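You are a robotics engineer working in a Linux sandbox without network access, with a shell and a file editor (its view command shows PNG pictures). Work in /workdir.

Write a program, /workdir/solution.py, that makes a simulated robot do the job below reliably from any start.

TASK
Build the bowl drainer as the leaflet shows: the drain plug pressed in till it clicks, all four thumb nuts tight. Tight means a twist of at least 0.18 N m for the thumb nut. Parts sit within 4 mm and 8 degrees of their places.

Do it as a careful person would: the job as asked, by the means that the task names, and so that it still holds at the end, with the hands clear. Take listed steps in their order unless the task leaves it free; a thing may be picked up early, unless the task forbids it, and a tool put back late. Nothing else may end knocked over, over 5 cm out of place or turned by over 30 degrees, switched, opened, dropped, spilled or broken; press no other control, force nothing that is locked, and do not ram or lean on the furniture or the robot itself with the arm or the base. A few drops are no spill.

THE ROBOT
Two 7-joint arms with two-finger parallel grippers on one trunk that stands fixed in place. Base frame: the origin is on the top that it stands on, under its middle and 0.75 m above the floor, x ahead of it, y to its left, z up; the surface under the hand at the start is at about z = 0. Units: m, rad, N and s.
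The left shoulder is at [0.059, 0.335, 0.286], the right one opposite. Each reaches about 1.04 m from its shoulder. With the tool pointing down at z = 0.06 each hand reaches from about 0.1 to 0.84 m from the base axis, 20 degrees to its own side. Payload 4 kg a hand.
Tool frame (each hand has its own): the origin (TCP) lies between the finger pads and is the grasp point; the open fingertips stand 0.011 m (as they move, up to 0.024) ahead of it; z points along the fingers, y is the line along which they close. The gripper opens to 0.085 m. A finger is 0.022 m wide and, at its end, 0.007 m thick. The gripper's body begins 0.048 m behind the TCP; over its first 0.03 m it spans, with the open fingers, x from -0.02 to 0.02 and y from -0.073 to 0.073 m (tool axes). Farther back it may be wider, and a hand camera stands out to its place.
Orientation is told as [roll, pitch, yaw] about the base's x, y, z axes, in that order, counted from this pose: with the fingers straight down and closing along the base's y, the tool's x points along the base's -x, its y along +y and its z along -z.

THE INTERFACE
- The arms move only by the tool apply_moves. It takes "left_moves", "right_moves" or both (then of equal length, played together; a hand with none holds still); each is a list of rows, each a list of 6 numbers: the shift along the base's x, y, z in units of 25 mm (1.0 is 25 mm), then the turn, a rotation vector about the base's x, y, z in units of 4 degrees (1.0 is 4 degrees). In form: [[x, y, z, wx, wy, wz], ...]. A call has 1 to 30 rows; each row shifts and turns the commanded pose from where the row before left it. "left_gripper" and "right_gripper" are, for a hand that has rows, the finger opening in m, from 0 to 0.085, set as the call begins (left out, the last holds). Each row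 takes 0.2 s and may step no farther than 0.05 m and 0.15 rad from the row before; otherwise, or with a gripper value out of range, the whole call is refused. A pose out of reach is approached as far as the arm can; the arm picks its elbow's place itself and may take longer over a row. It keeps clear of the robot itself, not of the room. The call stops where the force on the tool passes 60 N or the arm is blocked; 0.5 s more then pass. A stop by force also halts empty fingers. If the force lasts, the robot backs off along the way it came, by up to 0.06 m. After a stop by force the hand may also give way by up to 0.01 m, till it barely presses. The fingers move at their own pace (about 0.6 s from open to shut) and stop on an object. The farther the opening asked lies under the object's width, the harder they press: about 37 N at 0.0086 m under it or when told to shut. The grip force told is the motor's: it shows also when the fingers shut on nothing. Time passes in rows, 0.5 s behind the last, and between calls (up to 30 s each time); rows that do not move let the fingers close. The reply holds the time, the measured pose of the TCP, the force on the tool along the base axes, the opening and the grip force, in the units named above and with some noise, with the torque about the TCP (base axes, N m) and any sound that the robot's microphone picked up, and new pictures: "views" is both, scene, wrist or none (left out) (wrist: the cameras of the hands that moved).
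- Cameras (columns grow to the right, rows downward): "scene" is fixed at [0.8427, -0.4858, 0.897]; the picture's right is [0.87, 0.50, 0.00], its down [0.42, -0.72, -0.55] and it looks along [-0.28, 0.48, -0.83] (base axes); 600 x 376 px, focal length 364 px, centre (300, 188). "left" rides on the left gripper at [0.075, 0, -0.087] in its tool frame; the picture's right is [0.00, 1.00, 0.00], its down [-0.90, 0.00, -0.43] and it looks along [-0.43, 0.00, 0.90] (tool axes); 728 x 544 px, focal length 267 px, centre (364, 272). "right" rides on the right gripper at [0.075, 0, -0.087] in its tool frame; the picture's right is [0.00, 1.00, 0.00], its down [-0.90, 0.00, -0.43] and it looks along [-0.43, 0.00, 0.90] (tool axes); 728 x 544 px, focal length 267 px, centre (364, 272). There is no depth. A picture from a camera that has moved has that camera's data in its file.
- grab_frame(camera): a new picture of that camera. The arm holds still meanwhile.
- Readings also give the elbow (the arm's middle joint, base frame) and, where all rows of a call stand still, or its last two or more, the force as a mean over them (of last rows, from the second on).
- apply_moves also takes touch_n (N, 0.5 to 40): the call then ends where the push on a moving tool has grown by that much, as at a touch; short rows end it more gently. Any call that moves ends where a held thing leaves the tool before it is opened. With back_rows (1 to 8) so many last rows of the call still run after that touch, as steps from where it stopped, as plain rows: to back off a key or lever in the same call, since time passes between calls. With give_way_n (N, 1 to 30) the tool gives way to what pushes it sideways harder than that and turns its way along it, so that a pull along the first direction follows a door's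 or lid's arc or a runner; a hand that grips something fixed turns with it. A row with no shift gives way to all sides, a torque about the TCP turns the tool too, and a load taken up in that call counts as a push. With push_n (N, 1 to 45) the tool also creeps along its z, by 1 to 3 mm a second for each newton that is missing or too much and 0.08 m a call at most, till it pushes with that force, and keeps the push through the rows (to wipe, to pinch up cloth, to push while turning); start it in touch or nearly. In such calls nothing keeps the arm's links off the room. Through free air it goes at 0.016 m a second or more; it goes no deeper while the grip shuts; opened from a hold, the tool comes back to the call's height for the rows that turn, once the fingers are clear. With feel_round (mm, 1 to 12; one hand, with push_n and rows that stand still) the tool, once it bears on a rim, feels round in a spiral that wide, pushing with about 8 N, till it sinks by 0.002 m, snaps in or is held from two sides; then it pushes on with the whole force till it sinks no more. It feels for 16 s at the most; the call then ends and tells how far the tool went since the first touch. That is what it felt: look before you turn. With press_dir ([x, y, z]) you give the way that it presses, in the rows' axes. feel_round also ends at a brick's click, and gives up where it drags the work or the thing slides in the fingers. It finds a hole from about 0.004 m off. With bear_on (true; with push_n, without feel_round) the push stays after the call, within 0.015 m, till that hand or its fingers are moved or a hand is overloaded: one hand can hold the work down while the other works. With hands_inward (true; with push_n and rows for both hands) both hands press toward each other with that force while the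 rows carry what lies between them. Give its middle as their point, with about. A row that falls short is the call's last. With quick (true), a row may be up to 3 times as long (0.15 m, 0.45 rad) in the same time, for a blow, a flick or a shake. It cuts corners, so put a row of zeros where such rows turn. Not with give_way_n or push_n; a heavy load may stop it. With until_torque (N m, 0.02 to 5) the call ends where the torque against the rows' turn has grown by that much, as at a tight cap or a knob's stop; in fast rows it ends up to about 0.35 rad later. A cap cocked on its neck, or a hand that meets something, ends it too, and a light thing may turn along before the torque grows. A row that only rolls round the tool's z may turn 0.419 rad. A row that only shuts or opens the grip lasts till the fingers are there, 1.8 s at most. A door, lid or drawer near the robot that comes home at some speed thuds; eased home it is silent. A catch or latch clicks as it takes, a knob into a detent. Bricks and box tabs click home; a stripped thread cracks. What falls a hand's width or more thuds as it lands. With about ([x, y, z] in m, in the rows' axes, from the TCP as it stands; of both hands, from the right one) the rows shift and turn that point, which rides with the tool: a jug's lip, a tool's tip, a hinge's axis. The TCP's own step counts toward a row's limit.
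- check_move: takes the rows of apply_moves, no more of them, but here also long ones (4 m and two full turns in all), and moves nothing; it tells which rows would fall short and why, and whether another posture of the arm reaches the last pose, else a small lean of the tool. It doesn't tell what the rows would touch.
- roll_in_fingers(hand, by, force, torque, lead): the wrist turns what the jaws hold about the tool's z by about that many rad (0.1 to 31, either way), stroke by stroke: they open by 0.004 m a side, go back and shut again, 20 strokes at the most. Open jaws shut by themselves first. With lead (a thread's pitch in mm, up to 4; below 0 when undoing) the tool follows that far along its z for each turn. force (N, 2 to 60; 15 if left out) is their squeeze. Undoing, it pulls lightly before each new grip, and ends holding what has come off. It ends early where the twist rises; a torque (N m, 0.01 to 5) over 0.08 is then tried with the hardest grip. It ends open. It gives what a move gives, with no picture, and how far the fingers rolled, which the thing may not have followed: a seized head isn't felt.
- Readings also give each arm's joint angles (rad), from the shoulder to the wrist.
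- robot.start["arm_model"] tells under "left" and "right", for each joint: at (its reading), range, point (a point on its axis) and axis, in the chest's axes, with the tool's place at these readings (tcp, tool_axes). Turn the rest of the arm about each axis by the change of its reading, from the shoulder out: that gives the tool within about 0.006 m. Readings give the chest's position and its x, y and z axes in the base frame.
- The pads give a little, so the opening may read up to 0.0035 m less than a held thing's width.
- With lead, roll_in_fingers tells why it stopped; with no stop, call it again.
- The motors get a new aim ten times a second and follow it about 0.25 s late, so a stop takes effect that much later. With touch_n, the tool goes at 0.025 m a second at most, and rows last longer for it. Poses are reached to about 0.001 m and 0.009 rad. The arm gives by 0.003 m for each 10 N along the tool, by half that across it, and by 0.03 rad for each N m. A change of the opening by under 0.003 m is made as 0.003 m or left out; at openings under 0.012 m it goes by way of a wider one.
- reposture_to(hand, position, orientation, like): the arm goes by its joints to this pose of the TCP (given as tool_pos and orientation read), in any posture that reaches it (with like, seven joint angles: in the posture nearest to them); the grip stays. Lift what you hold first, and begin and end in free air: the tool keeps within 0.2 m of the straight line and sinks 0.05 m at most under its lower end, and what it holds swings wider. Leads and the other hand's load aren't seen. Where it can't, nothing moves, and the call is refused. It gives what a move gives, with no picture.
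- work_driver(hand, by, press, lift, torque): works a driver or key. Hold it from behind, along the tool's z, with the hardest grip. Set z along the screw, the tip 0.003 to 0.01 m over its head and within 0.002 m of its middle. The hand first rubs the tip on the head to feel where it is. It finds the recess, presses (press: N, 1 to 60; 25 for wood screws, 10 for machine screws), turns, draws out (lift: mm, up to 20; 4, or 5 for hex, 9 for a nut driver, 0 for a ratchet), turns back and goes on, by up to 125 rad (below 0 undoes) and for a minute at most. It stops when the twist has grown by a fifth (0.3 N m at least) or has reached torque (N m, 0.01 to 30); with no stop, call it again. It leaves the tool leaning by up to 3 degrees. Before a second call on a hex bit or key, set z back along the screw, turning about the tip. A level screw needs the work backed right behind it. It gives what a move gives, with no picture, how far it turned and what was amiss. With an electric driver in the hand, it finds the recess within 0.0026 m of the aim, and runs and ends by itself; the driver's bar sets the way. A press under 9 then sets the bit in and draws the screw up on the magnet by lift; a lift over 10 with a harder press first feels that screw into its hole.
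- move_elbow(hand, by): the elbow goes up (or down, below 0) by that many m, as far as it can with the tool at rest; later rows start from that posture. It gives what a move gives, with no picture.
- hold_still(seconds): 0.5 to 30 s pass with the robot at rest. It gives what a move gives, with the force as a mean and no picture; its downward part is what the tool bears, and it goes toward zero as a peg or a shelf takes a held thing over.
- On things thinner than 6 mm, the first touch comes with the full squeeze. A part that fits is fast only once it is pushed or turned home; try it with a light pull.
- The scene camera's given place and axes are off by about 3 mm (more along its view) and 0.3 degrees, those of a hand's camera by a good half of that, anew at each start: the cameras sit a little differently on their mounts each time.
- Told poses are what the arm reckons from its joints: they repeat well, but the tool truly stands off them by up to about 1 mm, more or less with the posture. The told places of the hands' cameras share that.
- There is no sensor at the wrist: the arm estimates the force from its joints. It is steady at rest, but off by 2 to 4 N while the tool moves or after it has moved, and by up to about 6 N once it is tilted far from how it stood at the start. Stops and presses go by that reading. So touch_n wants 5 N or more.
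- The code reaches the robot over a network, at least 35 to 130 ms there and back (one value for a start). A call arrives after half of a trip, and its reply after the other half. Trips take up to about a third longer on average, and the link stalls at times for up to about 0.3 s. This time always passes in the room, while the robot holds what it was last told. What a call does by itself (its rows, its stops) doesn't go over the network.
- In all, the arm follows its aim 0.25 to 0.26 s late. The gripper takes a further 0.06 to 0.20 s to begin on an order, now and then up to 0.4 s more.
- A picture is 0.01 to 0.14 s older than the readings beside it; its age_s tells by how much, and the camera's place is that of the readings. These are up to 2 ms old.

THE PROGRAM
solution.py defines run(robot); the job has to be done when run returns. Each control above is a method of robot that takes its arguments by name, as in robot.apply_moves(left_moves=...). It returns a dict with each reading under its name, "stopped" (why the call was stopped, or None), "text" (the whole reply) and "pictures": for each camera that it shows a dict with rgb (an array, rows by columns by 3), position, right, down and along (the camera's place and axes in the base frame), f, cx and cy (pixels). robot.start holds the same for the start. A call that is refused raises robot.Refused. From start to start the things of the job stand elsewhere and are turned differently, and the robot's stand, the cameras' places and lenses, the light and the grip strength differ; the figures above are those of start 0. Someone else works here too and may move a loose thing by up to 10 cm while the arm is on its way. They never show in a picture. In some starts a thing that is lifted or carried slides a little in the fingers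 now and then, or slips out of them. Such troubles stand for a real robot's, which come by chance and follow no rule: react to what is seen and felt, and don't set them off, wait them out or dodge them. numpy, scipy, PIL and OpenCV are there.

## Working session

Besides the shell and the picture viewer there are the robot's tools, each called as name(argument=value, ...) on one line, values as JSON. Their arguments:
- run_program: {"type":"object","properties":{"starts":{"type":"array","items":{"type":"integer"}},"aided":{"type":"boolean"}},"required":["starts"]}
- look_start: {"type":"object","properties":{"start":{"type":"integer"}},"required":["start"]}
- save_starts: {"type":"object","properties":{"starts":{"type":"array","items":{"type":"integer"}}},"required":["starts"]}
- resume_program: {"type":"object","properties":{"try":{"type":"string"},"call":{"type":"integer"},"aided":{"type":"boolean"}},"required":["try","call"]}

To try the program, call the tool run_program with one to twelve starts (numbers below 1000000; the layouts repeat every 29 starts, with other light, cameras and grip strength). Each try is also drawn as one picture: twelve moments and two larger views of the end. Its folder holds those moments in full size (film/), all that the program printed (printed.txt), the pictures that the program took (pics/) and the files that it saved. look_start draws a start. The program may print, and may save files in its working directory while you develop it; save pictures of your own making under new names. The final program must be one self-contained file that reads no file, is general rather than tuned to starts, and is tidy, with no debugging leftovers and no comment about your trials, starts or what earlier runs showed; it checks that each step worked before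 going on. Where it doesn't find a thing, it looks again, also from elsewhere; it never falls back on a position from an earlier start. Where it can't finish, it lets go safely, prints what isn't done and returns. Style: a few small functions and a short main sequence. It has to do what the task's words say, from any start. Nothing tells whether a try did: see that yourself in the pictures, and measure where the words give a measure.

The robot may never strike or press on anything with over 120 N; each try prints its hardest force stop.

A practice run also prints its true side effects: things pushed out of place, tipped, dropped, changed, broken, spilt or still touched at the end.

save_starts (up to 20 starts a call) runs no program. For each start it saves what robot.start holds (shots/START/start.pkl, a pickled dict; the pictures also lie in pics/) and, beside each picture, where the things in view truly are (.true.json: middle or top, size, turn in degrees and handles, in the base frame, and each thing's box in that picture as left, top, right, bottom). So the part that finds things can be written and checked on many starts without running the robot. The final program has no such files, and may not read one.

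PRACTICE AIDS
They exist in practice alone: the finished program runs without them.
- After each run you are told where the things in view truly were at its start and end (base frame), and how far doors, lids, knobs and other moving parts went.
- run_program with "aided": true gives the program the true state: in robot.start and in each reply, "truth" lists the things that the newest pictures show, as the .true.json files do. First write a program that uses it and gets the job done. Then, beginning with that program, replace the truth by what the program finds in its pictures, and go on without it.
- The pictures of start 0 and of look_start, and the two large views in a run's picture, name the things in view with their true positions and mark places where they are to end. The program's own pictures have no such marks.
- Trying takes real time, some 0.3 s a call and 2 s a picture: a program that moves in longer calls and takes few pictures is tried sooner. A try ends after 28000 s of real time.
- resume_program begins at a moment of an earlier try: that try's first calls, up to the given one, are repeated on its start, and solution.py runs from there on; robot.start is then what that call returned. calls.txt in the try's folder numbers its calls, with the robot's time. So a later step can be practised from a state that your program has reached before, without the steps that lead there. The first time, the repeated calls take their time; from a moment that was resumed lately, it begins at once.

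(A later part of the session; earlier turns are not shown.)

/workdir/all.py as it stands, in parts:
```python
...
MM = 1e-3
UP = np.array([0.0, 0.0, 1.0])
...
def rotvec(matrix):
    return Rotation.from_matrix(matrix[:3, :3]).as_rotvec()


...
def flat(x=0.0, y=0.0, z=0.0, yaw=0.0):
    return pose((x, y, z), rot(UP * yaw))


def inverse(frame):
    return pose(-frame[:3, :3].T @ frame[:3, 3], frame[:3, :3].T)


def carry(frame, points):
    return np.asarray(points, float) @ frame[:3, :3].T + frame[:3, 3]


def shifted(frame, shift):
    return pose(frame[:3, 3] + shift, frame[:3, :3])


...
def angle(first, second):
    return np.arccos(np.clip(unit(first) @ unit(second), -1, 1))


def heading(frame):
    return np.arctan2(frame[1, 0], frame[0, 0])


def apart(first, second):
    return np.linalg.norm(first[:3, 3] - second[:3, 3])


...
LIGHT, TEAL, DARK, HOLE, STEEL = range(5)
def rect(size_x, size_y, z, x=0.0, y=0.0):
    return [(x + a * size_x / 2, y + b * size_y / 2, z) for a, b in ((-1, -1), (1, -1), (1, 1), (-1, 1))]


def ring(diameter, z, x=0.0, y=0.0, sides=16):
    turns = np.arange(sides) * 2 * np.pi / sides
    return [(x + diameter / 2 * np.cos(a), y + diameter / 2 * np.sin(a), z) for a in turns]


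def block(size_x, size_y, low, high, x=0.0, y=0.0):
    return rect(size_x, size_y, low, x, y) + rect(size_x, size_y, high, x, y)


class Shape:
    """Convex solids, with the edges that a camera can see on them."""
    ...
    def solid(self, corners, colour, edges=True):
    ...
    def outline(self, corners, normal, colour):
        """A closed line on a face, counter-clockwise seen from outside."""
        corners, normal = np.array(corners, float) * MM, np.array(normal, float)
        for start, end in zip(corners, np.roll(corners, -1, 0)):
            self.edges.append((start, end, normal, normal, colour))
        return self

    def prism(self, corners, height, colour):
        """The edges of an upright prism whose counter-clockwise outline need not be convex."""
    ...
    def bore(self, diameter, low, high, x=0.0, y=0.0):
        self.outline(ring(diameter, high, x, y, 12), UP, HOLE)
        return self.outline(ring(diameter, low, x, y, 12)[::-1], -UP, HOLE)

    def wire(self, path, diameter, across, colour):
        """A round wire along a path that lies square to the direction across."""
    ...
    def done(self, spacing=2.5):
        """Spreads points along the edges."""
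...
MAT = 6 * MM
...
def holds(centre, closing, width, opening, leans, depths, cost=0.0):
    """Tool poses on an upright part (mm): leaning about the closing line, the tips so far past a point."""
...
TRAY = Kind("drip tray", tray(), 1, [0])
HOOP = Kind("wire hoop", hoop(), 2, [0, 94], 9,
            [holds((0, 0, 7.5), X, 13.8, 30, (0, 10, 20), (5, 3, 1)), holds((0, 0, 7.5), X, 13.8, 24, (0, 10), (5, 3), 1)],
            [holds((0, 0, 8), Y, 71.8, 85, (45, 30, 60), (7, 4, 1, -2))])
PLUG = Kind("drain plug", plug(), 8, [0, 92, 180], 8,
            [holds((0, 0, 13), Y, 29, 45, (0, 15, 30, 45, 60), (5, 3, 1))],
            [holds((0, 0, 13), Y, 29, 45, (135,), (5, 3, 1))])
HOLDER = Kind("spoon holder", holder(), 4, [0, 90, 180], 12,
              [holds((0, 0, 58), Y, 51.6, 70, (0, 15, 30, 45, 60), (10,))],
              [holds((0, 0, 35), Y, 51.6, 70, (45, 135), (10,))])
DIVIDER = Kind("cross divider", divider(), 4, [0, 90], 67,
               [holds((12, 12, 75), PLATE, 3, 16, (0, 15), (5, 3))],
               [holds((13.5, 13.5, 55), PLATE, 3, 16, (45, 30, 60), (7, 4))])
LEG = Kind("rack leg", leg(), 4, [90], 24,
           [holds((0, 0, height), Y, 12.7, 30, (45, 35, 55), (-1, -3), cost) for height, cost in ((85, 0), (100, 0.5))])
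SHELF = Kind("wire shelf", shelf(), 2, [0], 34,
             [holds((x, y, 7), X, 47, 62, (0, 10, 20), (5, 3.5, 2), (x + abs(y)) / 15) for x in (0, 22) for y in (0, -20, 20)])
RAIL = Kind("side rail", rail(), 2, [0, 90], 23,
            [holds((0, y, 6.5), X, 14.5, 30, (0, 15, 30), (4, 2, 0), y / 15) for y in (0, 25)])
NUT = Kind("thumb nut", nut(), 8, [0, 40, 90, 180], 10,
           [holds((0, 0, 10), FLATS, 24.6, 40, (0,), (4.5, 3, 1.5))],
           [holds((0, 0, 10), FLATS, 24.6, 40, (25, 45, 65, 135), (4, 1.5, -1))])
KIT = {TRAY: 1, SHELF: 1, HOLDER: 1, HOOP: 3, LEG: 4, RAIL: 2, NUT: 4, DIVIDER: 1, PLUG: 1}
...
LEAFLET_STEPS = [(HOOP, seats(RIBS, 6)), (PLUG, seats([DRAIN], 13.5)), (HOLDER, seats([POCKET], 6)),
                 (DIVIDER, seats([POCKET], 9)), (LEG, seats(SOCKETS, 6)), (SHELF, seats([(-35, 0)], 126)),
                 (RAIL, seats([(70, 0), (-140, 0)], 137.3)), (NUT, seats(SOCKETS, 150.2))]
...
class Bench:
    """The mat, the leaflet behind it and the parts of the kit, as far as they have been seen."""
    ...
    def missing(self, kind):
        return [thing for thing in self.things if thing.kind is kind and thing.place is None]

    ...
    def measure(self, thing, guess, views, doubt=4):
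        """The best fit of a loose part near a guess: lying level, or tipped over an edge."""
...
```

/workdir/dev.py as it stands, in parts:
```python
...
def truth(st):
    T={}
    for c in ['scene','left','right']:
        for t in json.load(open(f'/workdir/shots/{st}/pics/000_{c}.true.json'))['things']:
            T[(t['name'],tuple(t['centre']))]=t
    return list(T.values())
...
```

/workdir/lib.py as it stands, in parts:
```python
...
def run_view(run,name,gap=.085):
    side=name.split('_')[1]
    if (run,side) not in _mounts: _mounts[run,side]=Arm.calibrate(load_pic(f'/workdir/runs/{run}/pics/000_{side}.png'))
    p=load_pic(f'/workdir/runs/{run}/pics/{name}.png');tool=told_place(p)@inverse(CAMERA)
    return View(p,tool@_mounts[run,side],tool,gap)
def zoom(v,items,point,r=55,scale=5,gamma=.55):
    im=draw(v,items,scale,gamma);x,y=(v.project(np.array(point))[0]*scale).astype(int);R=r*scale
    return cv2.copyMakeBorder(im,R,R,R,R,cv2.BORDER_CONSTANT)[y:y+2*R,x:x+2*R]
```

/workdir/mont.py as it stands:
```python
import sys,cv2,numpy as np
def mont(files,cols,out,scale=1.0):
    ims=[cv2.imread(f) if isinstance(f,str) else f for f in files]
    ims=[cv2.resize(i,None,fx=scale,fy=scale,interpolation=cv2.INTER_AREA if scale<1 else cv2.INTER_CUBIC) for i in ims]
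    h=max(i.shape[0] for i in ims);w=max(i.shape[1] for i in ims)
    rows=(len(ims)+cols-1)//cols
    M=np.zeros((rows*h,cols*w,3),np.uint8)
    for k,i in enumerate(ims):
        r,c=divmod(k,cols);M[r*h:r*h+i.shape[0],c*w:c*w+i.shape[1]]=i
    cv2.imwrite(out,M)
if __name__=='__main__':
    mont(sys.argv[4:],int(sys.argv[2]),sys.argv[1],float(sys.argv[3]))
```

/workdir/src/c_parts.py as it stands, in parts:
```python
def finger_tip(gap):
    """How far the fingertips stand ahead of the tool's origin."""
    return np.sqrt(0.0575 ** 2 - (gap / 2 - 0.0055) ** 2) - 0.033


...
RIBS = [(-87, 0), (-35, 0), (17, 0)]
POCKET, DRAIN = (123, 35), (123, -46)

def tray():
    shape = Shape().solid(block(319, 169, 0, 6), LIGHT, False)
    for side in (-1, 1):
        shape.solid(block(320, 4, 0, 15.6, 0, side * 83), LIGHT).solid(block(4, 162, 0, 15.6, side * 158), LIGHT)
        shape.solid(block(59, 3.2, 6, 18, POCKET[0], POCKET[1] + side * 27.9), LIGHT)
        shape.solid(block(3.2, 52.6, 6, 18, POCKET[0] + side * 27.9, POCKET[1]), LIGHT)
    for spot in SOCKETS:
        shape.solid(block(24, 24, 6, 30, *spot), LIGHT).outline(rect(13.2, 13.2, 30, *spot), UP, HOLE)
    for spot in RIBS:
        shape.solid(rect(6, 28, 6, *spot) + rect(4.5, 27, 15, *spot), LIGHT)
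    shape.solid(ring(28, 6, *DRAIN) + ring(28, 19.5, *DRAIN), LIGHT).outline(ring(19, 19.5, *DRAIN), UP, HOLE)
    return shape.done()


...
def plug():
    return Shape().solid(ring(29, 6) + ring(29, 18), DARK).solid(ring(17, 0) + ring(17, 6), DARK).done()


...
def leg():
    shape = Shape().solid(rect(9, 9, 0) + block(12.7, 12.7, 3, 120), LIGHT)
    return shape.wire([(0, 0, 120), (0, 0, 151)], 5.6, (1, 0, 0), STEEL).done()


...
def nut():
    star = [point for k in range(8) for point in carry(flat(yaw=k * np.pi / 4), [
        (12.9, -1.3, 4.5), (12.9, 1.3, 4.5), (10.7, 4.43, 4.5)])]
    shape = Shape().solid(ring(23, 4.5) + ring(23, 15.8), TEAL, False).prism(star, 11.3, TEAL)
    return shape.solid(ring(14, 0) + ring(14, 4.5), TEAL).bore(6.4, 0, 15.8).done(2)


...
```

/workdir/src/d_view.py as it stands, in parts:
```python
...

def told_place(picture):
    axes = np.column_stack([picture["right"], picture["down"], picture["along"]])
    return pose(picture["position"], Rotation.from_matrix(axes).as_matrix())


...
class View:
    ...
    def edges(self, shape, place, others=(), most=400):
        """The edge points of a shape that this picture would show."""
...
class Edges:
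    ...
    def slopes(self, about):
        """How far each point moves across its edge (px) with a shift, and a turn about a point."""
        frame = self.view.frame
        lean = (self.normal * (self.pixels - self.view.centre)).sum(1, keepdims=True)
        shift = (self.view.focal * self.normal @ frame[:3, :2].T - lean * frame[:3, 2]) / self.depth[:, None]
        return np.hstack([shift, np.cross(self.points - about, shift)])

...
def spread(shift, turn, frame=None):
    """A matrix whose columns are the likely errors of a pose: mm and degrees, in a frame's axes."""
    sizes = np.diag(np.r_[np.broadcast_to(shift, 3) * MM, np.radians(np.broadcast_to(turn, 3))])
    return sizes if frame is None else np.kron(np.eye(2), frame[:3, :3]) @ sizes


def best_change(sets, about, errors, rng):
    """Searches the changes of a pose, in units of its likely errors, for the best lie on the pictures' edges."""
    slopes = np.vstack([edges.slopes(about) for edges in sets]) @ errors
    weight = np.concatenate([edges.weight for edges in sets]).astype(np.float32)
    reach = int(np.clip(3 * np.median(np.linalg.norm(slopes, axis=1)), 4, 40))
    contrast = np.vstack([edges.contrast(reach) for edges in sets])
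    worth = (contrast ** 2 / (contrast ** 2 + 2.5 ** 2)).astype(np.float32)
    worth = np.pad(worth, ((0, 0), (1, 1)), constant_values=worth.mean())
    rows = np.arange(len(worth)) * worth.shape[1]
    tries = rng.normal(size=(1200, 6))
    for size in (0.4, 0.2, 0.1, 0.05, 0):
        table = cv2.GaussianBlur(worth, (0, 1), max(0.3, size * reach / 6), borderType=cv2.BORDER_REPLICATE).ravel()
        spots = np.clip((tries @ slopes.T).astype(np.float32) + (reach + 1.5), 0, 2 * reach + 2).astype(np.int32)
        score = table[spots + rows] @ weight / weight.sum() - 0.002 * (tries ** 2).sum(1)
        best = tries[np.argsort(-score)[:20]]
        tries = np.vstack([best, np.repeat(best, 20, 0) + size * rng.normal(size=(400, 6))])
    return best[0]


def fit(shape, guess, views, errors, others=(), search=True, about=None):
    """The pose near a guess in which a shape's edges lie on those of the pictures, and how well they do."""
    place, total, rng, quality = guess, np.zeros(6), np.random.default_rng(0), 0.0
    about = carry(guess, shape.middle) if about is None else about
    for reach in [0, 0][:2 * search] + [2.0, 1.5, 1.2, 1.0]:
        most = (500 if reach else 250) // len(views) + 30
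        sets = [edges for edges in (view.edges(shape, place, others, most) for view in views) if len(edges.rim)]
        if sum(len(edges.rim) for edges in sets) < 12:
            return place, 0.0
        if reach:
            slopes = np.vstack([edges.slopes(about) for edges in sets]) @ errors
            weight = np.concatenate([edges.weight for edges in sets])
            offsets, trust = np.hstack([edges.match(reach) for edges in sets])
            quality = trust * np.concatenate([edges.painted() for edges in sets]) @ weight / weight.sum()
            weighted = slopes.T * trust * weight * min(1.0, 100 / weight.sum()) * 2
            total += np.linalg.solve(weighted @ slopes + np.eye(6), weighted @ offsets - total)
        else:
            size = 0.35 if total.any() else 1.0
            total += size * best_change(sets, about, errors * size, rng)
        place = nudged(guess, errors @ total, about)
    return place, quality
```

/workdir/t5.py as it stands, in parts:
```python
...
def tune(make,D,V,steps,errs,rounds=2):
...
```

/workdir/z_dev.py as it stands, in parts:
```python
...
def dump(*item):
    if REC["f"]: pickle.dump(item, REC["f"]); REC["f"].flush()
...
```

View /workdir/v/a.png

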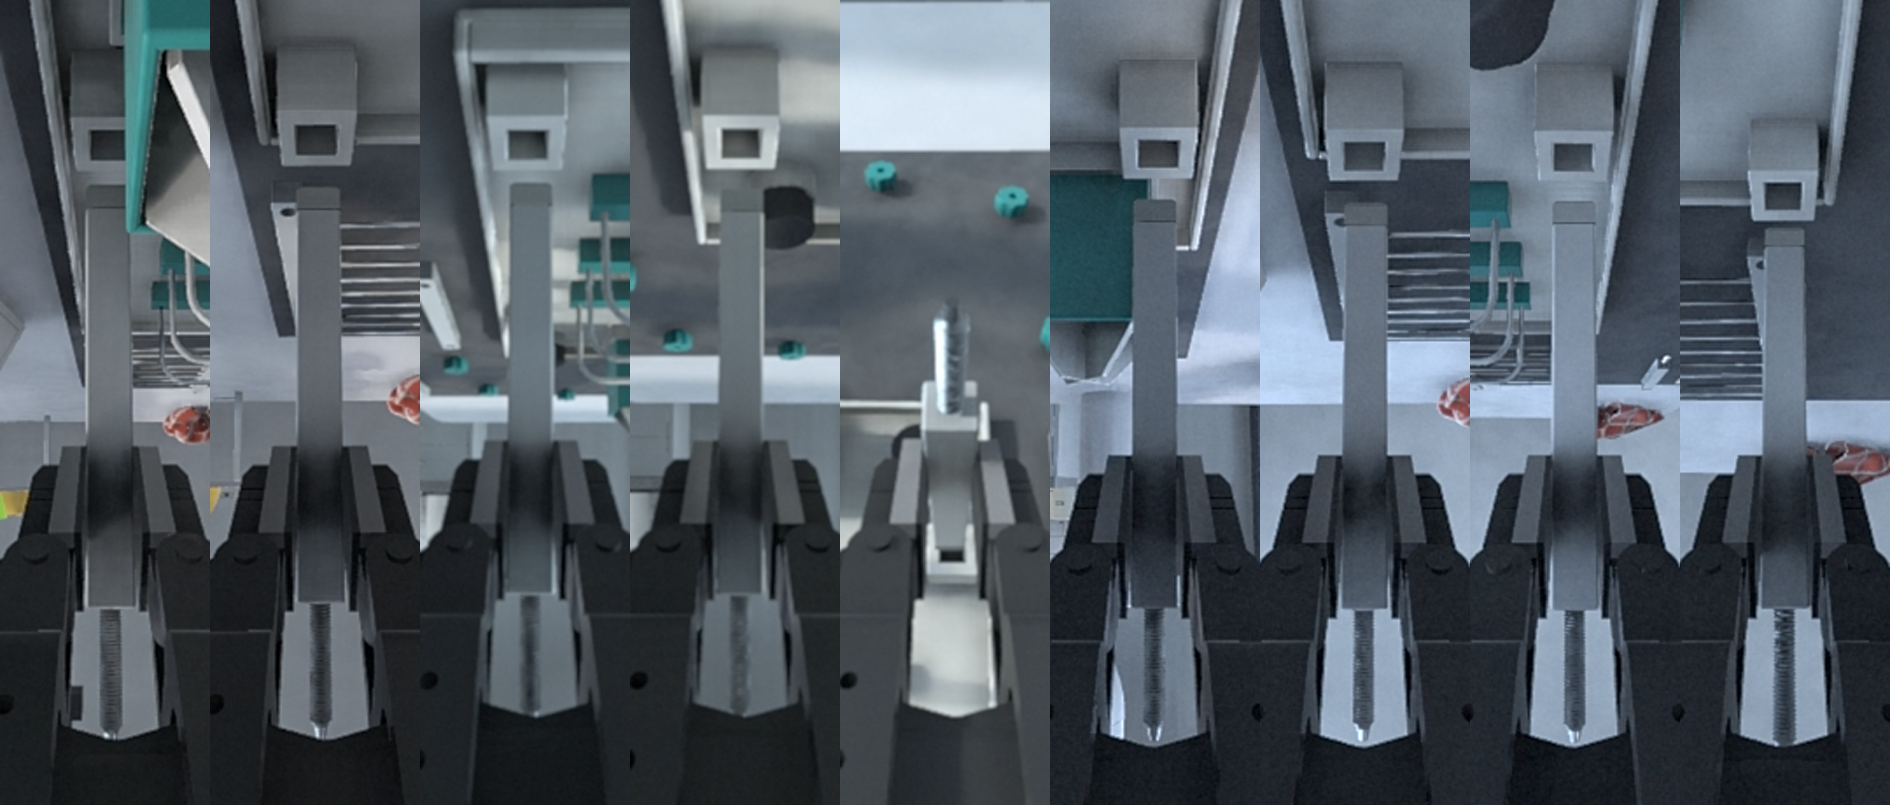

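```bash
cd /workdir; python3 - <<'E'
import re
p='src/d_view.py';s=open(p).read()
s=s.replace("""            slopes = np.vstack([edges.slopes(about) for edges in sets]) @ errors
            weight = np.concatenate([edges.weight for edges in sets])
            offsets,""","""            slopes = np.vstack([np.c_[edges.slopes(about) @ errors, SWELL * edges.rim] for edges in sets])
            weight = np.concatenate([edges.weight for edges in sets])
            offsets,""")
s=s.replace("""total += np.linalg.solve(weighted @ slopes + np.eye(6), weighted @ offsets - total)""","""total += np.linalg.solve(weighted @ slopes + np.eye(7), weighted @ offsets - np.r_[total, 0])[:6]""")
s=s.replace("""def told_place(""","""SWELL = 0.5  # px by which blur and glare may make an outline look wider or narrower


def told_place(""").replace("]]))\n\n\nSWELL","]]))\nSWELL")
open(p,'w').write(s)
p='src/c_parts.py';s=open(p).read()
s=s.replace("POCKET, DRAIN = (123, 35), (123, -46)","POCKET, DRAIN = (123, 35), (123, -45)")
s=s.replace("shape.solid(ring(28, 6, *DRAIN) + ring(28, 19.5, *DRAIN), LIGHT).outline(ring(19, 19.5, *DRAIN), UP, HOLE)","shape.solid(ring(30, 6, *DRAIN) + ring(30, 18, *DRAIN), LIGHT).outline(ring(20, 18, *DRAIN), UP, HOLE)")
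s=s.replace("Shape().solid(ring(29, 6) + ring(29, 18), DARK).solid(ring(17, 0) + ring(17, 6), DARK).done()","Shape().solid(ring(29, 8) + ring(27.4, 20.8), DARK).solid(ring(17, 0) + ring(18.8, 8), DARK).done()")
open(p,'w').write(s)
E
cat > t4.py <<'E'
from t5 import *
A,B='006_start0','006_start17'
def make(D):
    d=type('d',(),D)
    s=Shape().solid(block(d.w0,d.w0,0,d.c),LIGHT).solid(block(d.w,d.w,d.c,d.l),LIGHT)
    return s.wire([(0,0,d.l),(0,0,d.e)],d.s,(1,0,0),STEEL).done()
D=dict(w0=13,w=13,c=7.5,l=120,e=150,s=5.6)
V=[]
for R,n,st in [(A,'099_left',0),(A,'113_left',0),(A,'127_right',0),(A,'139_right',0),(B,'106_right',17),(B,'119_right',17),(B,'133_right',17),(B,'146_right',17)]:
    v=run_view(R,n);t=min((t for t in truth(st) if t['name']=='rack leg'),key=lambda t:np.linalg.norm(t['centre']-carry(v.tool,(0,0,.05))))
    sh=make(D);P,q=max((fit(sh,flat(*t['centre'][:2],0,np.radians(t['yaw'])+a)@shifted(LEG.rests[0],UP*.00015),[v],spread((2,2,.1),(.1,.1,1))) for a in(0,np.pi)),key=lambda f:f[1])
    print(n,q,(carry(P,(0,0,.077))-t['centre'])/MM);V.append([v,P])
print(tune(make,D,V,dict(w=.25,w0=.25,c=.5,l=.5,e=1.5,s=.3),lambda it:spread((1,1,.1),(.1,.1,.5))))
def make(D):
    d=type('d',(),D)
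    star = [point for k in range(8) for point in carry(flat(yaw=k * np.pi / 4), [(d.ro, -d.t, d.lo), (d.ro, d.t, d.lo), (d.ri*np.cos(np.pi/8), d.ri*np.sin(np.pi/8), d.lo)])]
    shape = Shape().solid(ring(d.ri*2-.2, d.lo) + ring(d.ri*2-.2, d.h), TEAL, False).prism(star, d.h-d.lo, TEAL)
    return shape.solid(ring(d.hub, 0) + ring(d.hub, d.lo), TEAL).bore(d.b, 0, d.h).done(2)
D=dict(ro=12.9,t=1.3,lo=4.5,ri=11.58,h=15.8,hub=14,b=6.4);V=[];ims=[]
for R,n in [(A,'234_left'),(A,'249_left'),(A,'271_left'),(A,'294_left'),(B,'196_right'),(B,'209_right'),(B,'221_right')]:
    v=run_view(R,n);P,q=max((fit(NUT.shape,flat(*v.tool[:2,3],MAT,a),[v],spread((2,2,.1),(.1,.1,8))) for a in(0,.4)),key=lambda f:f[1]);print(n,q);V.append([v,P])
for R,n in [(A,'239_left'),(A,'258_left'),(A,'275_left'),(B,'200_right'),(B,'213_right'),(B,'225_right')]:
    v=run_view(R,n,.0255);P,q=fit(NUT.shape,v.tool@inverse(NUT.holds[0].tool),[v],spread((1,.3,.3),(.3,.3,1),v.tool));print(n,q);V.append([v,P])
D=tune(make,D,V,dict(lo=.7,h=.3,ro=.2,ri=.2,t=.3,b=.3),lambda it:spread((1,1,.2),(.2,.2,2)))
sh=make(D)
mont([zoom(v,[(sh,fit(sh,P,[v],spread((1,1,.2),(.2,.2,2)),search=False)[0])],carry(P,sh.middle),40,6,.7) for v,P in V[::2]],4,'v/a.png')
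E
python3 t4.py
```

```text
099_left 0.7506405823815829 [-1.7161233   0.17506023 -0.56281263]
113_left 0.7422600771318296 [-1.46272486 -0.20319303 -0.57456966]
127_right 0.6670413344911643 [ 0.85214329  0.6583938  -0.57170761]
139_right 0.6760261856372445 [ 0.88936222  0.79746832 -0.58137211]
106_right 0.7629170496724698 [ 0.19980709  0.22842008 -0.55619984]
119_right 0.7736209522920496 [ 0.33555192 -0.80452074 -0.55447634]
133_right 0.7523390282742526 [ 0.74028097 -0.24440129 -0.53794783]
146_right 0.7447931871221232 [ 0.8807403   0.15933644 -0.57591816]
w 13.5 [547, 605, 667, 719, 750]
w0 12.75 [750, 758, 750, 752, 754]
c 8.5 [745, 752, 758, 770, 786]
l 120.0 [752, 786, 786, 757, 719]
e 147.0 [790, 786, 786, 786, 781]
s 5.0 [831, 812, 790, 767, 752]
w 13.62 [799, 818, 831, 833, 827]
w0 13.0 [825, 829, 833, 837, 839]
c 8.5 [821, 832, 839, 838, 832]
l 119.75 [842, 846, 839, 824, 804]
e 145.5 [848, 846, 846, 845, 843]
s 4.7 [862, 856, 848, 839, 831]
{'w0': 13.0, 'w': 13.62, 'c': 8.5, 'l': 119.75, 'e': 145.5, 's': 4.7}
234_left 0.7276506153057496
249_left 0.7578336208819358
271_left 0.7141019551171836
294_left 0.7382912774536351
196_right 0.7207886656086351
209_right 0.7244172898423746
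221_right 0.7352360171978631
239_left 0.741616131195788
258_left 0.7622948690302089
275_left 0.6354495966323743
200_right 0.6878970263804052
213_right 0.7211005603133506
225_right 0.6832107858632773
lo 4.5 [612, 657, 667, 644, 599]
h 15.8 [649, 662, 667, 657, 637]
ro 12.5 [698, 680, 667, 600, 572]
ri 11.58 [674, 677, 698, 676, 645]
t 1.0 [691, 699, 698, 664, 642]
b 6.4 [675, 694, 699, 687, 663]
lo 3.8 [726, 715, 699, 677, 654]
h 15.95 [717, 722, 726, 726, 726]
ro 12.6 [699, 714, 726, 731, 727]
ri 11.48 [715, 734, 731, 715, 693]
t 0.85 [753, 753, 734, 709, 689]
b 6.4 [746, 751, 753, 748, 739]
```

View /workdir/v/a.png

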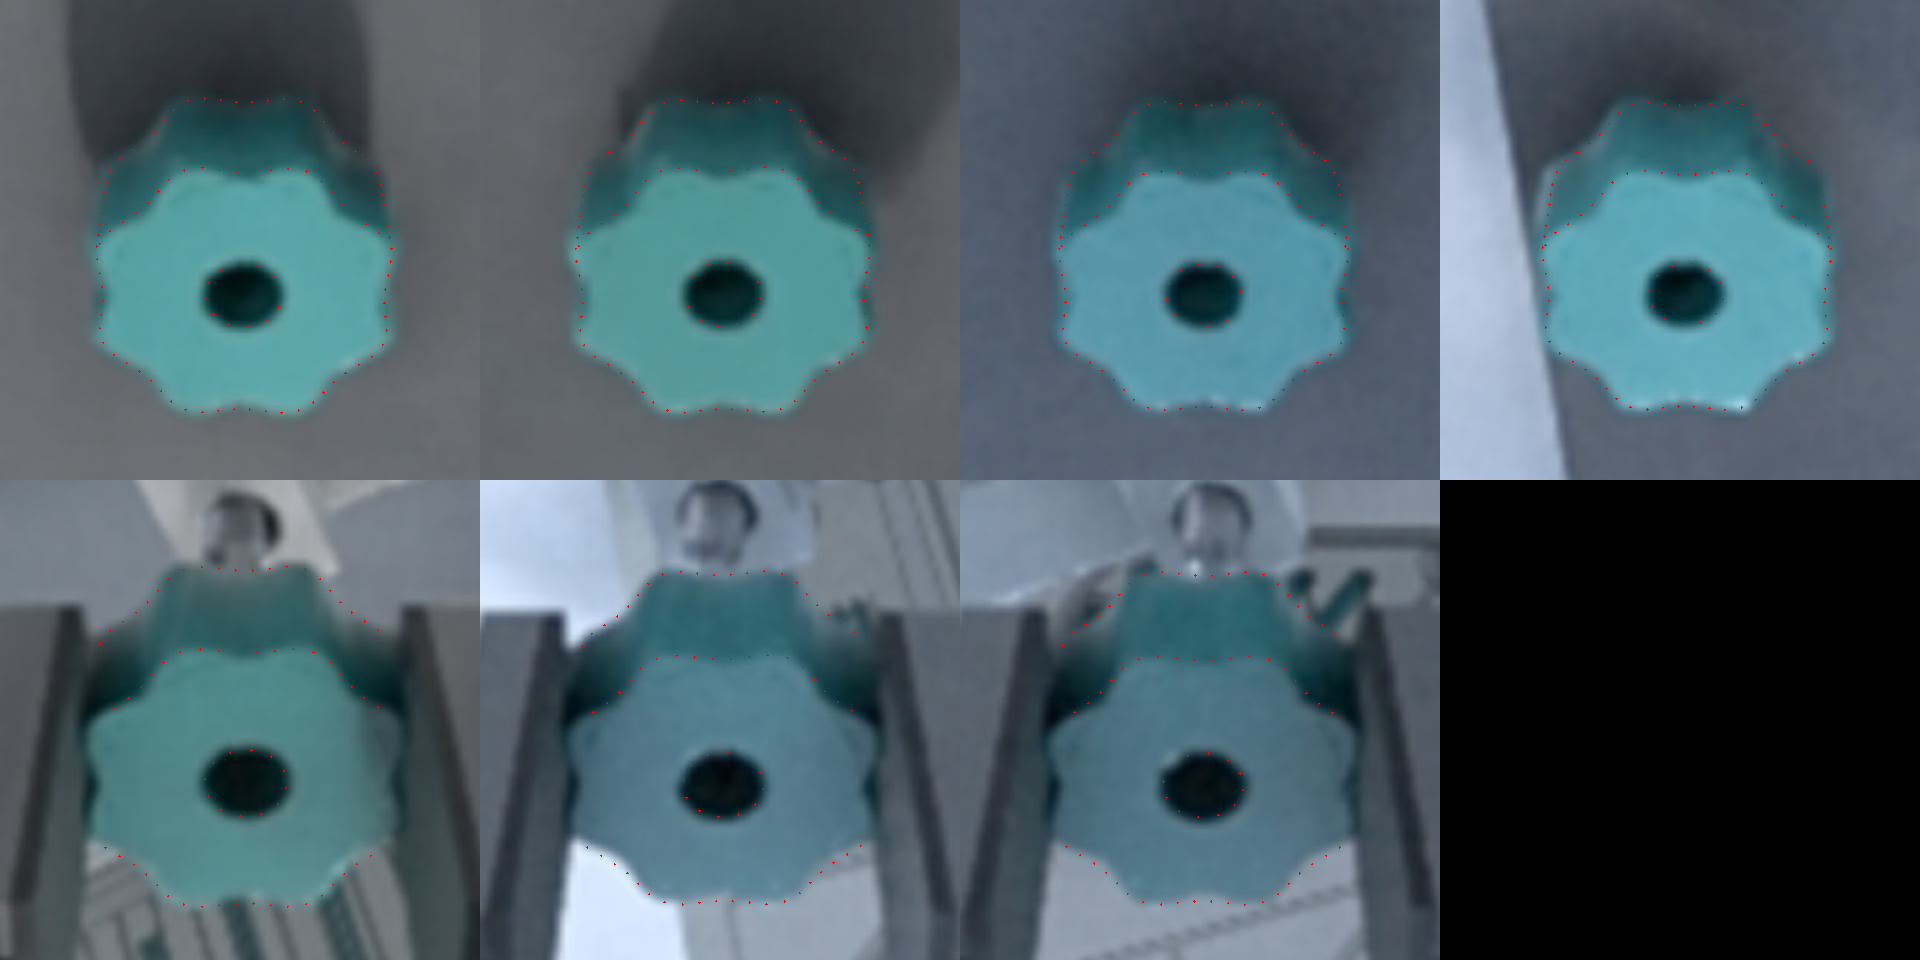

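```bash
cd /workdir; python3 - <<'E'
p='src/c_parts.py';s=open(p).read()
s=s.replace("""    shape = Shape().solid(rect(9, 9, 0) + block(12.7, 12.7, 3, 120), LIGHT)
    return shape.wire([(0, 0, 120), (0, 0, 151)], 5.6, (1, 0, 0), STEEL).done()""","""    shape = Shape().solid(block(13.6, 13.6, 8.5, 119.8), LIGHT).solid(block(13.1, 13.1, 0, 8.5), LIGHT)
    return shape.wire([(0, 0, 119.8), (0, 0, 149)], 4.9, (1, 0, 0), STEEL).solid(ring(3, 149) + ring(3, 154), STEEL, False).done()""")
s=s.replace("""        (12.9, -1.3, 4.5), (12.9, 1.3, 4.5), (10.7, 4.43, 4.5)])]
    shape = Shape().solid(ring(23, 4.5) + ring(23, 15.8), TEAL, False).prism(star, 11.3, TEAL)
    return shape.solid(ring(14, 0) + ring(14, 4.5), TEAL).bore(6.4, 0, 15.8).done(2)""","""        (12.7, -0.85, 3.8), (12.7, 0.85, 3.8), (10.6, 4.4, 3.8)])]
    shape = Shape().solid(ring(22.8, 3.8) + ring(22.8, 16), TEAL, False).prism(star, 12.2, TEAL)
    return shape.solid(ring(14, 0) + ring(14, 3.8), TEAL).bore(6.4, 0, 16).done(2)""")
open(p,'w').write(s)
E
python3 -c "
from dev import *
for t in truth(0): print(t['name'],t['size'])" | sort -u
cat > t6.py <<'E'
from t5 import *
np.set_printoptions(precision=1,suppress=True,linewidth=200)
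A,B='006_start0','006_start17'
L=[(A,'027_left',HOOP),(A,'053_left',HOOP),(B,'022_right',HOOP),(A,'065_left',PLUG),(A,'077_left',HOLDER),(B,'077_right',HOLDER),(A,'092_left',DIVIDER),(B,'095_left',DIVIDER),
(A,'105_left',LEG),(A,'119_left',LEG),(A,'132_right',LEG),(A,'151_right',LEG),(A,'183_right',LEG),(B,'111_right',LEG),(B,'125_right',LEG),(B,'138_right',LEG),(B,'152_right',LEG),
(A,'195_right',SHELF),(B,'164_right',SHELF),(A,'208_left',RAIL),(B,'176_right',RAIL),(A,'239_left',NUT),(A,'275_left',NUT),(B,'200_right',NUT),(B,'225_right',NUT)]
C=[]
for R,n,k in L:
    v=run_view(R,n,k.holds[0].width);pinch=carry(v.tool,(0,0,finger_tip(k.holds[0].width)-4*MM))
    c=[(fit(k.shape,g,[v],spread((1.2,.4,.5),(.5,.7,.5),v.tool),about=pinch),g,h) for h in k.holds for g in [v.tool@inverse(h.tool)] if g[2,2]>.998]
    (P,q),g,h=max(c,key=lambda c:c[0][1]-5*apart(c[0][0],c[1]));C.append((R,n,k.name,g,P,q))
    print(n,k.name,'q%.2f'%q,(P-g)[:3,3]@v.tool[:3,:3]/MM,np.degrees(rotvec(P[:3,:3]@g[:3,:3].T)@v.tool[:3,:3]),'tilt %.1f'%np.degrees(angle(P[:3,2],UP)),'lean %.0f'%np.degrees(angle(v.tool[:3,2],-UP)))
pickle.dump(C,open('loads.pkl','wb'))
E
python3 t6.py
```

```text
cross divider [0.044, 0.044, 0.084]
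drain plug [0.029, 0.029, 0.021]
drip tray [0.32, 0.17, 0.03]
rack leg [0.013, 0.013, 0.154]
side rail [0.014, 0.145, 0.013]
spoon holder [0.052, 0.052, 0.07]
thumb nut [0.026, 0.026, 0.016]
wire hoop [0.014, 0.072, 0.068]
wire shelf [0.225, 0.143, 0.012]
027_left wire hoop q0.76 [1.8 0.1 0.4] [ 0.1  0.1 -0.2] tilt 0.5 lean 10
053_left wire hoop q0.82 [-1.2  0.1  0.2] [-0.3 -0.1 -0. ] tilt 0.4 lean 10
022_right wire hoop q0.77 [-1.4 -0.   0.1] [-0.2 -0.4  0.2] tilt 0.7 lean 10
065_left drain plug q0.65 [-1.1  0.1 -0.1] [ 0.1  0.  -0. ] tilt 0.3 lean 0
077_left spoon holder q0.76 [-0.7 -0.4 -0.8] [ 0.3  0.1 -0.1] tilt 0.4 lean 0
077_right spoon holder q0.53 [ 0.5 -0.3  0. ] [0.2 0.1 0.2] tilt 0.1 lean 0
092_left cross divider q0.75 [-1.  -0.3  0.5] [0.3 0.3 0.4] tilt 0.3 lean 1
095_left cross divider q0.85 [-0.9  0.1  0.3] [ 0.1  0.2 -0. ] tilt 0.3 lean 0
105_left rack leg q0.72 [-0.5 -0.5  2. ] [ 0.1 -1.1 -0.2] tilt 1.0 lean 55
119_left rack leg q0.64 [-0.9 -0.   1.3] [-0.  -0.8 -0.1] tilt 1.2 lean 55
132_right rack leg q0.55 [0.2 0.4 0.6] [-0.  -0.4  0.1] tilt 0.3 lean 55
151_right rack leg q0.65 [-1.3  0.9  0.9] [-0.3 -0.4  0.5] tilt 0.7 lean 55
183_right rack leg q0.59 [-1.1  1.3 -0.2] [-0.4 -0.3 -0.7] tilt 0.9 lean 55
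111_right rack leg q0.62 [-0.5  0.1  0.8] [-0.  -0.4  0.2] tilt 0.5 lean 55
125_right rack leg q0.73 [-1.7  0.5  1.7] [-0.2 -1.   0.3] tilt 1.4 lean 55
138_right rack leg q0.81 [-1.3 -0.4  1.3] [ 0.1 -0.8 -0.2] tilt 1.2 lean 55
152_right rack leg q0.78 [-1.5 -0.3  1.2] [ 0.1 -0.8 -0.1] tilt 0.9 lean 45
195_right wire shelf q0.59 [-0.8 -0.1  0.2] [ 0.3 -0.1  0.1] tilt 0.7 lean 10
164_right wire shelf q0.68 [ 0.2 -0.1 -0.5] [-0.1 -0.7 -0.1] tilt 0.5 lean 10
208_left side rail q0.76 [ 1.  -0.1 -0.2] [0.  0.9 0. ] tilt 1.2 lean 0
176_right side rail q0.74 [-0.4 -0.1  0.1] [0.  0.1 0.1] tilt 0.2 lean 0
239_left thumb nut q0.78 [-1.2  0.  -0.3] [ 0.1 -0.3  0.1] tilt 0.5 lean 0
275_left thumb nut q0.77 [-1.7  0.  -0.3] [-0.   0.5  0. ] tilt 0.6 lean 0
200_right thumb nut q0.81 [-1.9  0.  -0.4] [ 0.   0.2 -0.1] tilt 0.2 lean 0
225_right thumb nut q0.84 [-2.3  0.1 -0.4] [ 0.   0.5 -0. ] tilt 0.5 lean 0
```

```bash
cd /workdir; cat > t4.py <<'E'
from t5 import *
np.set_printoptions(precision=2,suppress=True,linewidth=200)
import importlib.util
sp=importlib.util.spec_from_file_location('old','runs/006_start0/solution.py');old=importlib.util.module_from_spec(sp);sp.loader.exec_module(old)
np.set_printoptions(precision=2,suppress=True,linewidth=200)
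A,B='006_start0','006_start17'
for R,n,m in [(A,'234_left','239_left'),(A,'254_left','258_left'),(A,'271_left','275_left'),(A,'294_left','299_left'),(B,'196_right','200_right'),(B,'209_right','213_right'),(B,'221_right','225_right'),(B,'249_right','253_right')]:
    v=run_view(R,n);out=[]
    for M in(old,sys.modules['lib']):
        P,q=max((M.fit(M.NUT.shape,flat(*v.tool[:2,3],MAT,a),[v],spread((4,4,.4),(.3,.3,12))) for a in(0,.4)),key=lambda f:f[1]);out.append(carry(inverse(v.tool),P[:3,3])/MM)
    v=run_view(R,m,.0255);g=v.tool@inverse(NUT.holds[0].tool)
    r=[(fit(NUT.shape,g,[v],spread((2,.4,z),(.3,.3,1),v.tool))[0]-g)[:3,3]@v.tool[:3,:3]/MM for z in(.1,3)]
    print(n,'old',out[0],'new-old',out[1]-out[0],'in hand',*r)
E
python3 t4.py
```

```text
234_left old [ 0.74  0.26 41.91] new-old [ 0.14 -0.03 -0.21] in hand [-0.28 -0.01 -0.  ] [-0.16  0.03 -0.2 ]
254_left old [ 0.51  0.15 42.53] new-old [ 0.05 -0.08 -0.08] in hand [-0.41  0.14  0.  ] [-0.65  0.15  0.34]
271_left old [ 0.79 -0.08 42.37] new-old [ 0.1  -0.11 -0.16] in hand [0.22 0.01 0.01] [-0.93  0.01  1.62]
294_left old [ 0.77  0.46 41.28] new-old [-0.02  0.02 -0.03] in hand [-0.61 -0.01  0.01] [-1.26 -0.04  0.99]
196_right old [ 0.74  0.08 41.77] new-old [ 0.12  0.02 -0.19] in hand [-0.05  0.08  0.01] [-0.9   0.06  1.19]
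209_right old [ 0.5  -0.31 41.62] new-old [ 0.02  0.05 -0.04] in hand [ 0.5  -0.14  0.01] [-0.25 -0.17  1.05]
221_right old [ 1.63  0.34 42.24] new-old [-0.04  0.11  0.01] in hand [-0.43  0.06  0.01] [-1.26  0.06  1.11]
249_right old [ 0.58 -0.1  41.33] new-old [-0.2  -0.09  0.27] in hand [ 0.34 -0.04  0.01] [-0.91 -0.03  1.77]
```

```bash
cd /workdir; sed -i 's/block(13.6, 13.6, 8.5, 119.8), LIGHT).solid(block(13.1, 13.1, 0, 8.5)/block(13.2, 13.2, 8.5, 119.8), LIGHT).solid(block(13, 13, 0, 8.5)/; s/(12.7, -0.85, 3.8), (12.7, 0.85, 3.8), (10.6, 4.4, 3.8)/(12.6, -0.85, 3.8), (12.6, 0.85, 3.8), (10.55, 4.37, 3.8)/' src/c_parts.py
cat > t6.py <<'E'
from t5 import *
import lib
np.set_printoptions(precision=1,suppress=True,linewidth=200)
C=pickle.load(open('loads.pkl','rb'));K={k.name:k for k in KIT};rng=np.random.default_rng(0)
out=[]
for R,n,name,g,P,q in C:
    k=K[name];v=run_view(R,n,k.holds[0].width);pinch=carry(v.tool,(0,0,finger_tip(k.holds[0].width)-4*MM))
    c=[(fit(k.shape,g,[v],spread((1.2,.4,.3),(.5,.4,.5),v.tool),about=pinch),g,h) for h in k.holds for g in [v.tool@inverse(h.tool)] if g[2,2]>.998]
    (P,q),g,h=max(c,key=lambda c:c[0][1]-5*apart(c[0][0],c[1])-.3*c[2].cost);out.append((R,n,name,g,P,q))
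    W,qw=fit(k.shape,g,[v],spread((3,.5,4),(.7,5,.7),v.tool),about=pinch)
    f=lambda P:'%s %s'%((P-g)[:3,3]@v.tool[:3,:3]/MM,np.degrees(rotvec(P[:3,:3]@g[:3,:3].T)@v.tool[:3,:3]))
    print(n,k.name,'c%.1f q%.2f'%(h.cost,q),f(P),'wide q%.2f'%qw,f(W))
pickle.dump(out,open('loads.pkl','wb'))
E
python3 t6.py
```

```text
027_left wire hoop c0.5 q0.51 [-2.2  0.2 -0. ] [ 0.   0.  -0.1] wide q0.78 [1.1 0.1 5.7] [ 0.1 -0.8 -0.2]
053_left wire hoop c0.5 q0.66 [0.2 0.  0.2] [-0.3 -0.3  0. ] wide q0.82 [-1.8  0.2  5. ] [-0.3 -0.6 -0.1]
022_right wire hoop c0.5 q0.62 [0.2 0.  0.1] [-0.2 -0.5  0.2] wide q0.79 [-2.  -0.1  5. ] [-0.2 -1.   0.2]
065_left drain plug c0.0 q0.56 [0.3 0.2 0.1] [ 0.2  0.1 -0.1] wide q0.64 [-0.9  0.   1.6] [ 0.3  0.1 -0. ]
077_left spoon holder c0.0 q0.77 [-0.9 -0.3 -0.5] [ 0.2  0.1 -0.1] wide q0.72 [-0.4 -0.6 -1.1] [0.5 0.1 0. ]
077_right spoon holder c0.0 q0.53 [ 0.5 -0.3 -0. ] [0.2 0.  0.2] wide q0.51 [ 0.6 -0.4 -0.1] [0.4 0.1 0.3]
092_left cross divider c0.0 q0.75 [-0.9 -0.3  0.2] [0.3 0.2 0.4] wide q0.66 [-2.2 -0.2  2.4] [0.1 0.7 0.5]
095_left cross divider c0.0 q0.85 [-0.8  0.1  0.1] [ 0.1  0.2 -0. ] wide q0.81 [-1.4  0.1  1. ] [ 0.1  0.4 -0.1]
105_left rack leg c0.5 q0.72 [-0.4 -0.6  1.6] [ 0.2 -0.8 -0.2] wide q0.72 [-0.9 -0.7  3.5] [ 0.2 -3.7 -0.3]
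119_left rack leg c0.5 q0.58 [-0.6  0.1  0.4] [-0.  -0.3 -0. ] wide q0.70 [-1.2  0.2  4.7] [-0.1 -3.   0. ]
132_right rack leg c0.5 q0.54 [0.4 0.3 0.6] [ 0.  -0.3  0.1] wide q0.59 [-0.2  0.3  4. ] [ 0.1 -3.2  0.2]
151_right rack leg c1.0 q0.63 [-1.2  0.9  0.5] [-0.3 -0.2  0.5] wide q0.66 [-0.8  0.9 -0.2] [-0.3  2.5  0.5]
183_right rack leg c1.2 q0.61 [-0.   1.1 -0.3] [-0.3 -0.2 -0.7] wide q0.61 [-1.1  1.3  0.9] [-0.3 -0.5 -0.8]
111_right rack leg c0.5 q0.60 [-0.3  0.1 -0.2] [-0.   0.   0.2] wide q0.63 [-0.4  0.1  2.6] [ 0.1 -0.1  0.3]
125_right rack leg c0.5 q0.64 [-1.3  0.6  0.3] [-0.2 -0.3  0.3] wide q0.69 [-2.   0.6  5. ] [-0.2 -2.8  0.3]
138_right rack leg c0.5 q0.73 [-1.  -0.3  0.5] [ 0.  -0.4 -0.1] wide q0.83 [-1.7 -0.5  4.6] [ 0.1 -3.2 -0.2]
152_right rack leg c0.0 q0.77 [-1.  -0.2  0.3] [ 0.1 -0.2 -0.1] wide q0.79 [-1.5 -0.2  3.3] [ 0.1 -1.3 -0. ]
195_right wire shelf c0.5 q0.50 [ 0.6 -0.1  1. ] [ 0.3 -0.4  0.2] wide q0.60 [-0.8 -0.1  1.7] [ 0.3 -0.1  0.1]
164_right wire shelf c0.5 q0.68 [ 0.2 -0.1 -0.4] [-0.1 -0.4 -0.1] wide q0.69 [ 0.2 -0.  -0.7] [ 0.  -1.1 -0.1]
208_left side rail c0.0 q0.76 [ 0.9 -0.1  0. ] [0.  0.6 0. ] wide q0.76 [ 1.1 -0.1 -0.9] [0.  1.4 0. ]
176_right side rail c0.0 q0.74 [-0.3 -0.1  0. ] [0.  0.1 0.1] wide q0.74 [ 0.3 -0.1 -1.3] [0.  0.9 0.1]
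239_left thumb nut c0.0 q0.76 [-0.3 -0.  -0. ] [ 0.1 -0.1  0.1] wide q0.77 [-0.3  0.  -0.2] [ 0.1 -0.8  0.1]
275_left thumb nut c0.0 q0.73 [0.2 0.  0.1] [-0.   0.3  0. ] wide q0.77 [0.5 0.  0.2] [-0.   1.9  0.1]
200_right thumb nut c0.0 q0.78 [-0.   0.1  0. ] [-0.   0.2 -0.1] wide q0.81 [0.  0.1 0.3] [-0.1  1.2 -0.1]
225_right thumb nut c0.0 q0.79 [-0.4  0.1  0. ] [0.  0.3 0. ] wide q0.82 [ 0.1  0.1 -0.2] [0.  1.9 0.1]
```

```bash
cd /workdir; cat > t4.py <<'E'
from t5 import *
np.set_printoptions(precision=1,suppress=True,linewidth=200)
A,B='006_start0','006_start17'
def joined(parts):
    s=Shape()
    for sh,T in parts:
        R=T[:3,:3]
        s.solids+=[(np.c_[p[:,:3]@R.T,p[:,3]-p[:,:3]@R.T@T[:3,3]],carry(T,c),col) for p,c,col in sh.solids]
        s.edges+=[(carry(T,a),carry(T,b),R@l,R@r,col) for a,b,l,r,col in sh.edges]
    return s.done()
parts=[(k.shape,s) for k,ss in LEAFLET_STEPS for s in ss]
t17=[t for t in truth(17) if t['name']=='drip tray'][0];T17=flat(*t17['centre'][:2],.006,np.radians(t17['yaw']));T0=flat(.466,-.007,.006,np.radians(89))
C={(c[0],c[1]):c for c in pickle.load(open('loads.pkl','rb'))}
for R,n,k,upto in [(A,'195_right',SHELF,10),(B,'164_right',SHELF,10),(A,'208_left',RAIL,11),(B,'176_right',RAIL,11),(A,'239_left',NUT,13),(A,'275_left',NUT,13),(B,'200_right',NUT,13),(B,'225_right',NUT,13)]:
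    v=run_view(R,n,k.holds[0].width);T=T0 if R==A else T17;load=(k.shape,C[R,n][4])
    for it in range(2): T,q=fit(TRAY.shape,T,[v],spread((4,4,.6) if it==0 else (2,2,.6),(.15,.15,1)),[(s,T@p) for s,p in parts[:upto]]+[load])
    up=joined(parts[6:upto]);t=time.time() if 0 else 0
    U,qu=fit(up,T,[v],spread((1.2,1.2,.7),(.1,.1,.3)),[(TRAY.shape,T)]+[(s,T@p) for s,p in parts[:6]]+[load])
    L=inverse(T)@load[1];seat=min((s for kk,ss in LEAFLET_STEPS if kk is k for s in ss),key=lambda s:np.linalg.norm((s-L)[:2,3]))
    print(n,k.name,'tray q%.2f upper q%.2f'%(q,qu),'upper-tray at seat',(U@seat-T@seat)[:3,3]/MM,np.degrees(heading(U)-heading(T)).round(2),' load-seat',(load[1]-T@seat)[:3,3]/MM)
for R,ns,st in((A,['006_right','007_right','009_right','010_right','012_right','017_left','018_left','020_left','021_left','204_left','215_left'],0),):
    V=[run_view(R,n) for n in ns];b=Bench();t=[t for t in truth(st) if t['name']=='drip tray'][0];b.mat=flat(*t['centre'][:2],0,np.radians(t['yaw']))@flat(0,-.06)
    for t in truth(st):
        if t['name'] in('side rail','rack leg'):
            for k in(LEG,RAIL):
                th=b.missing(k)[0];yaw=np.radians(t['yaw'])+(0 if (k is LEG)==(t['name']=='rack leg') else np.pi/2)
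                print(t['name'],'as',k.name,[round(b.measure(th,flat(*t['centre'][:2],0,yaw+a)@flat(d if k is LEG else 0,d if k is RAIL else 0)@k.rests[0],V[:9])[1],2) for a in(0,np.pi) for d in(-.017,-.005,.005,.017)])
E
python3 t4.py | sed 's/np.float64//g'
```

```text
195_right wire shelf tray q0.63 upper q0.55 upper-tray at seat [0.1 0.2 0.2] -0.03  load-seat [ 1.2 -0.7 49.3]
164_right wire shelf tray q0.64 upper q0.50 upper-tray at seat [ 0.2 -0.2  0.1] 0.03  load-seat [-0.7 -0.5 49.2]
208_left side rail tray q0.71 upper q0.73 upper-tray at seat [0.7 0.4 1.5] 0.05  load-seat [ 2.1  0.2 38.3]
176_right side rail tray q0.66 upper q0.69 upper-tray at seat [ 1.9 -1.   1.2] -0.09  load-seat [ 1.1 -1.7 37.7]
239_left thumb nut tray q0.72 upper q0.64 upper-tray at seat [1.5 0.4 1.1] -0.02  load-seat [-0.6  0.4 24.6]
275_left thumb nut tray q0.67 upper q0.52 upper-tray at seat [-0.6  0.1  2. ] 0.14  load-seat [-0.3  0.4 24.6]
200_right thumb nut tray q0.72 upper q0.61 upper-tray at seat [0.4 0.  1.4] 0.08  load-seat [-1.1 -1.1 24.6]
225_right thumb nut tray q0.70 upper q0.57 upper-tray at seat [-0.2 -0.2  1.2] 0.02  load-seat [-1.1 -0.  25. ]
rack leg as rack leg [(0.27), (0.41), (0.59), (0.62), (0.39), (0.79), (0.79), (0.62)]
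rack leg as side rail [(0.53), (0.58), (0.58), (0.5), (0.5), (0.58), (0.58), (0.53)]
rack leg as rack leg [(0.41), (0.46), (0.46), (0.63), (0.41), (0.83), (0.83), (0.68)]
rack leg as side rail [(0.54), (0.63), (0.63), (0.54), (0.54), (0.63), (0.63), (0.54)]
rack leg as rack leg [(0.37), (0.59), (0.59), (0.61), (0.57), (0.76), (0.76), (0.75)]
rack leg as side rail [(0.51), (0.55), (0.55), (0.53), (0.53), (0.55), (0.55), (0.51)]
rack leg as rack leg [(0.35), (0.39), (0.57), (0.59), (0.56), (0.72), (0.72), (0.63)]
rack leg as side rail [(0.47), (0.5), (0.51), (0.41), (0.41), (0.5), (0.5), (0.46)]
side rail as rack leg [(0.4), (0.4), (0.42), (0.39), (0.41), (0.41), (0.44), (0.39)]
side rail as side rail [(0.47), (0.72), (0.72), (0.46), (0.46), (0.72), (0.72), (0.47)]
side rail as rack leg [(0.48), (0.48), (0.49), (0.47), (0.43), (0.43), (0.52), (0.47)]
side rail as side rail [(0.54), (0.81), (0.81), (0.78), (0.73), (0.81), (0.81), (0.54)]
```

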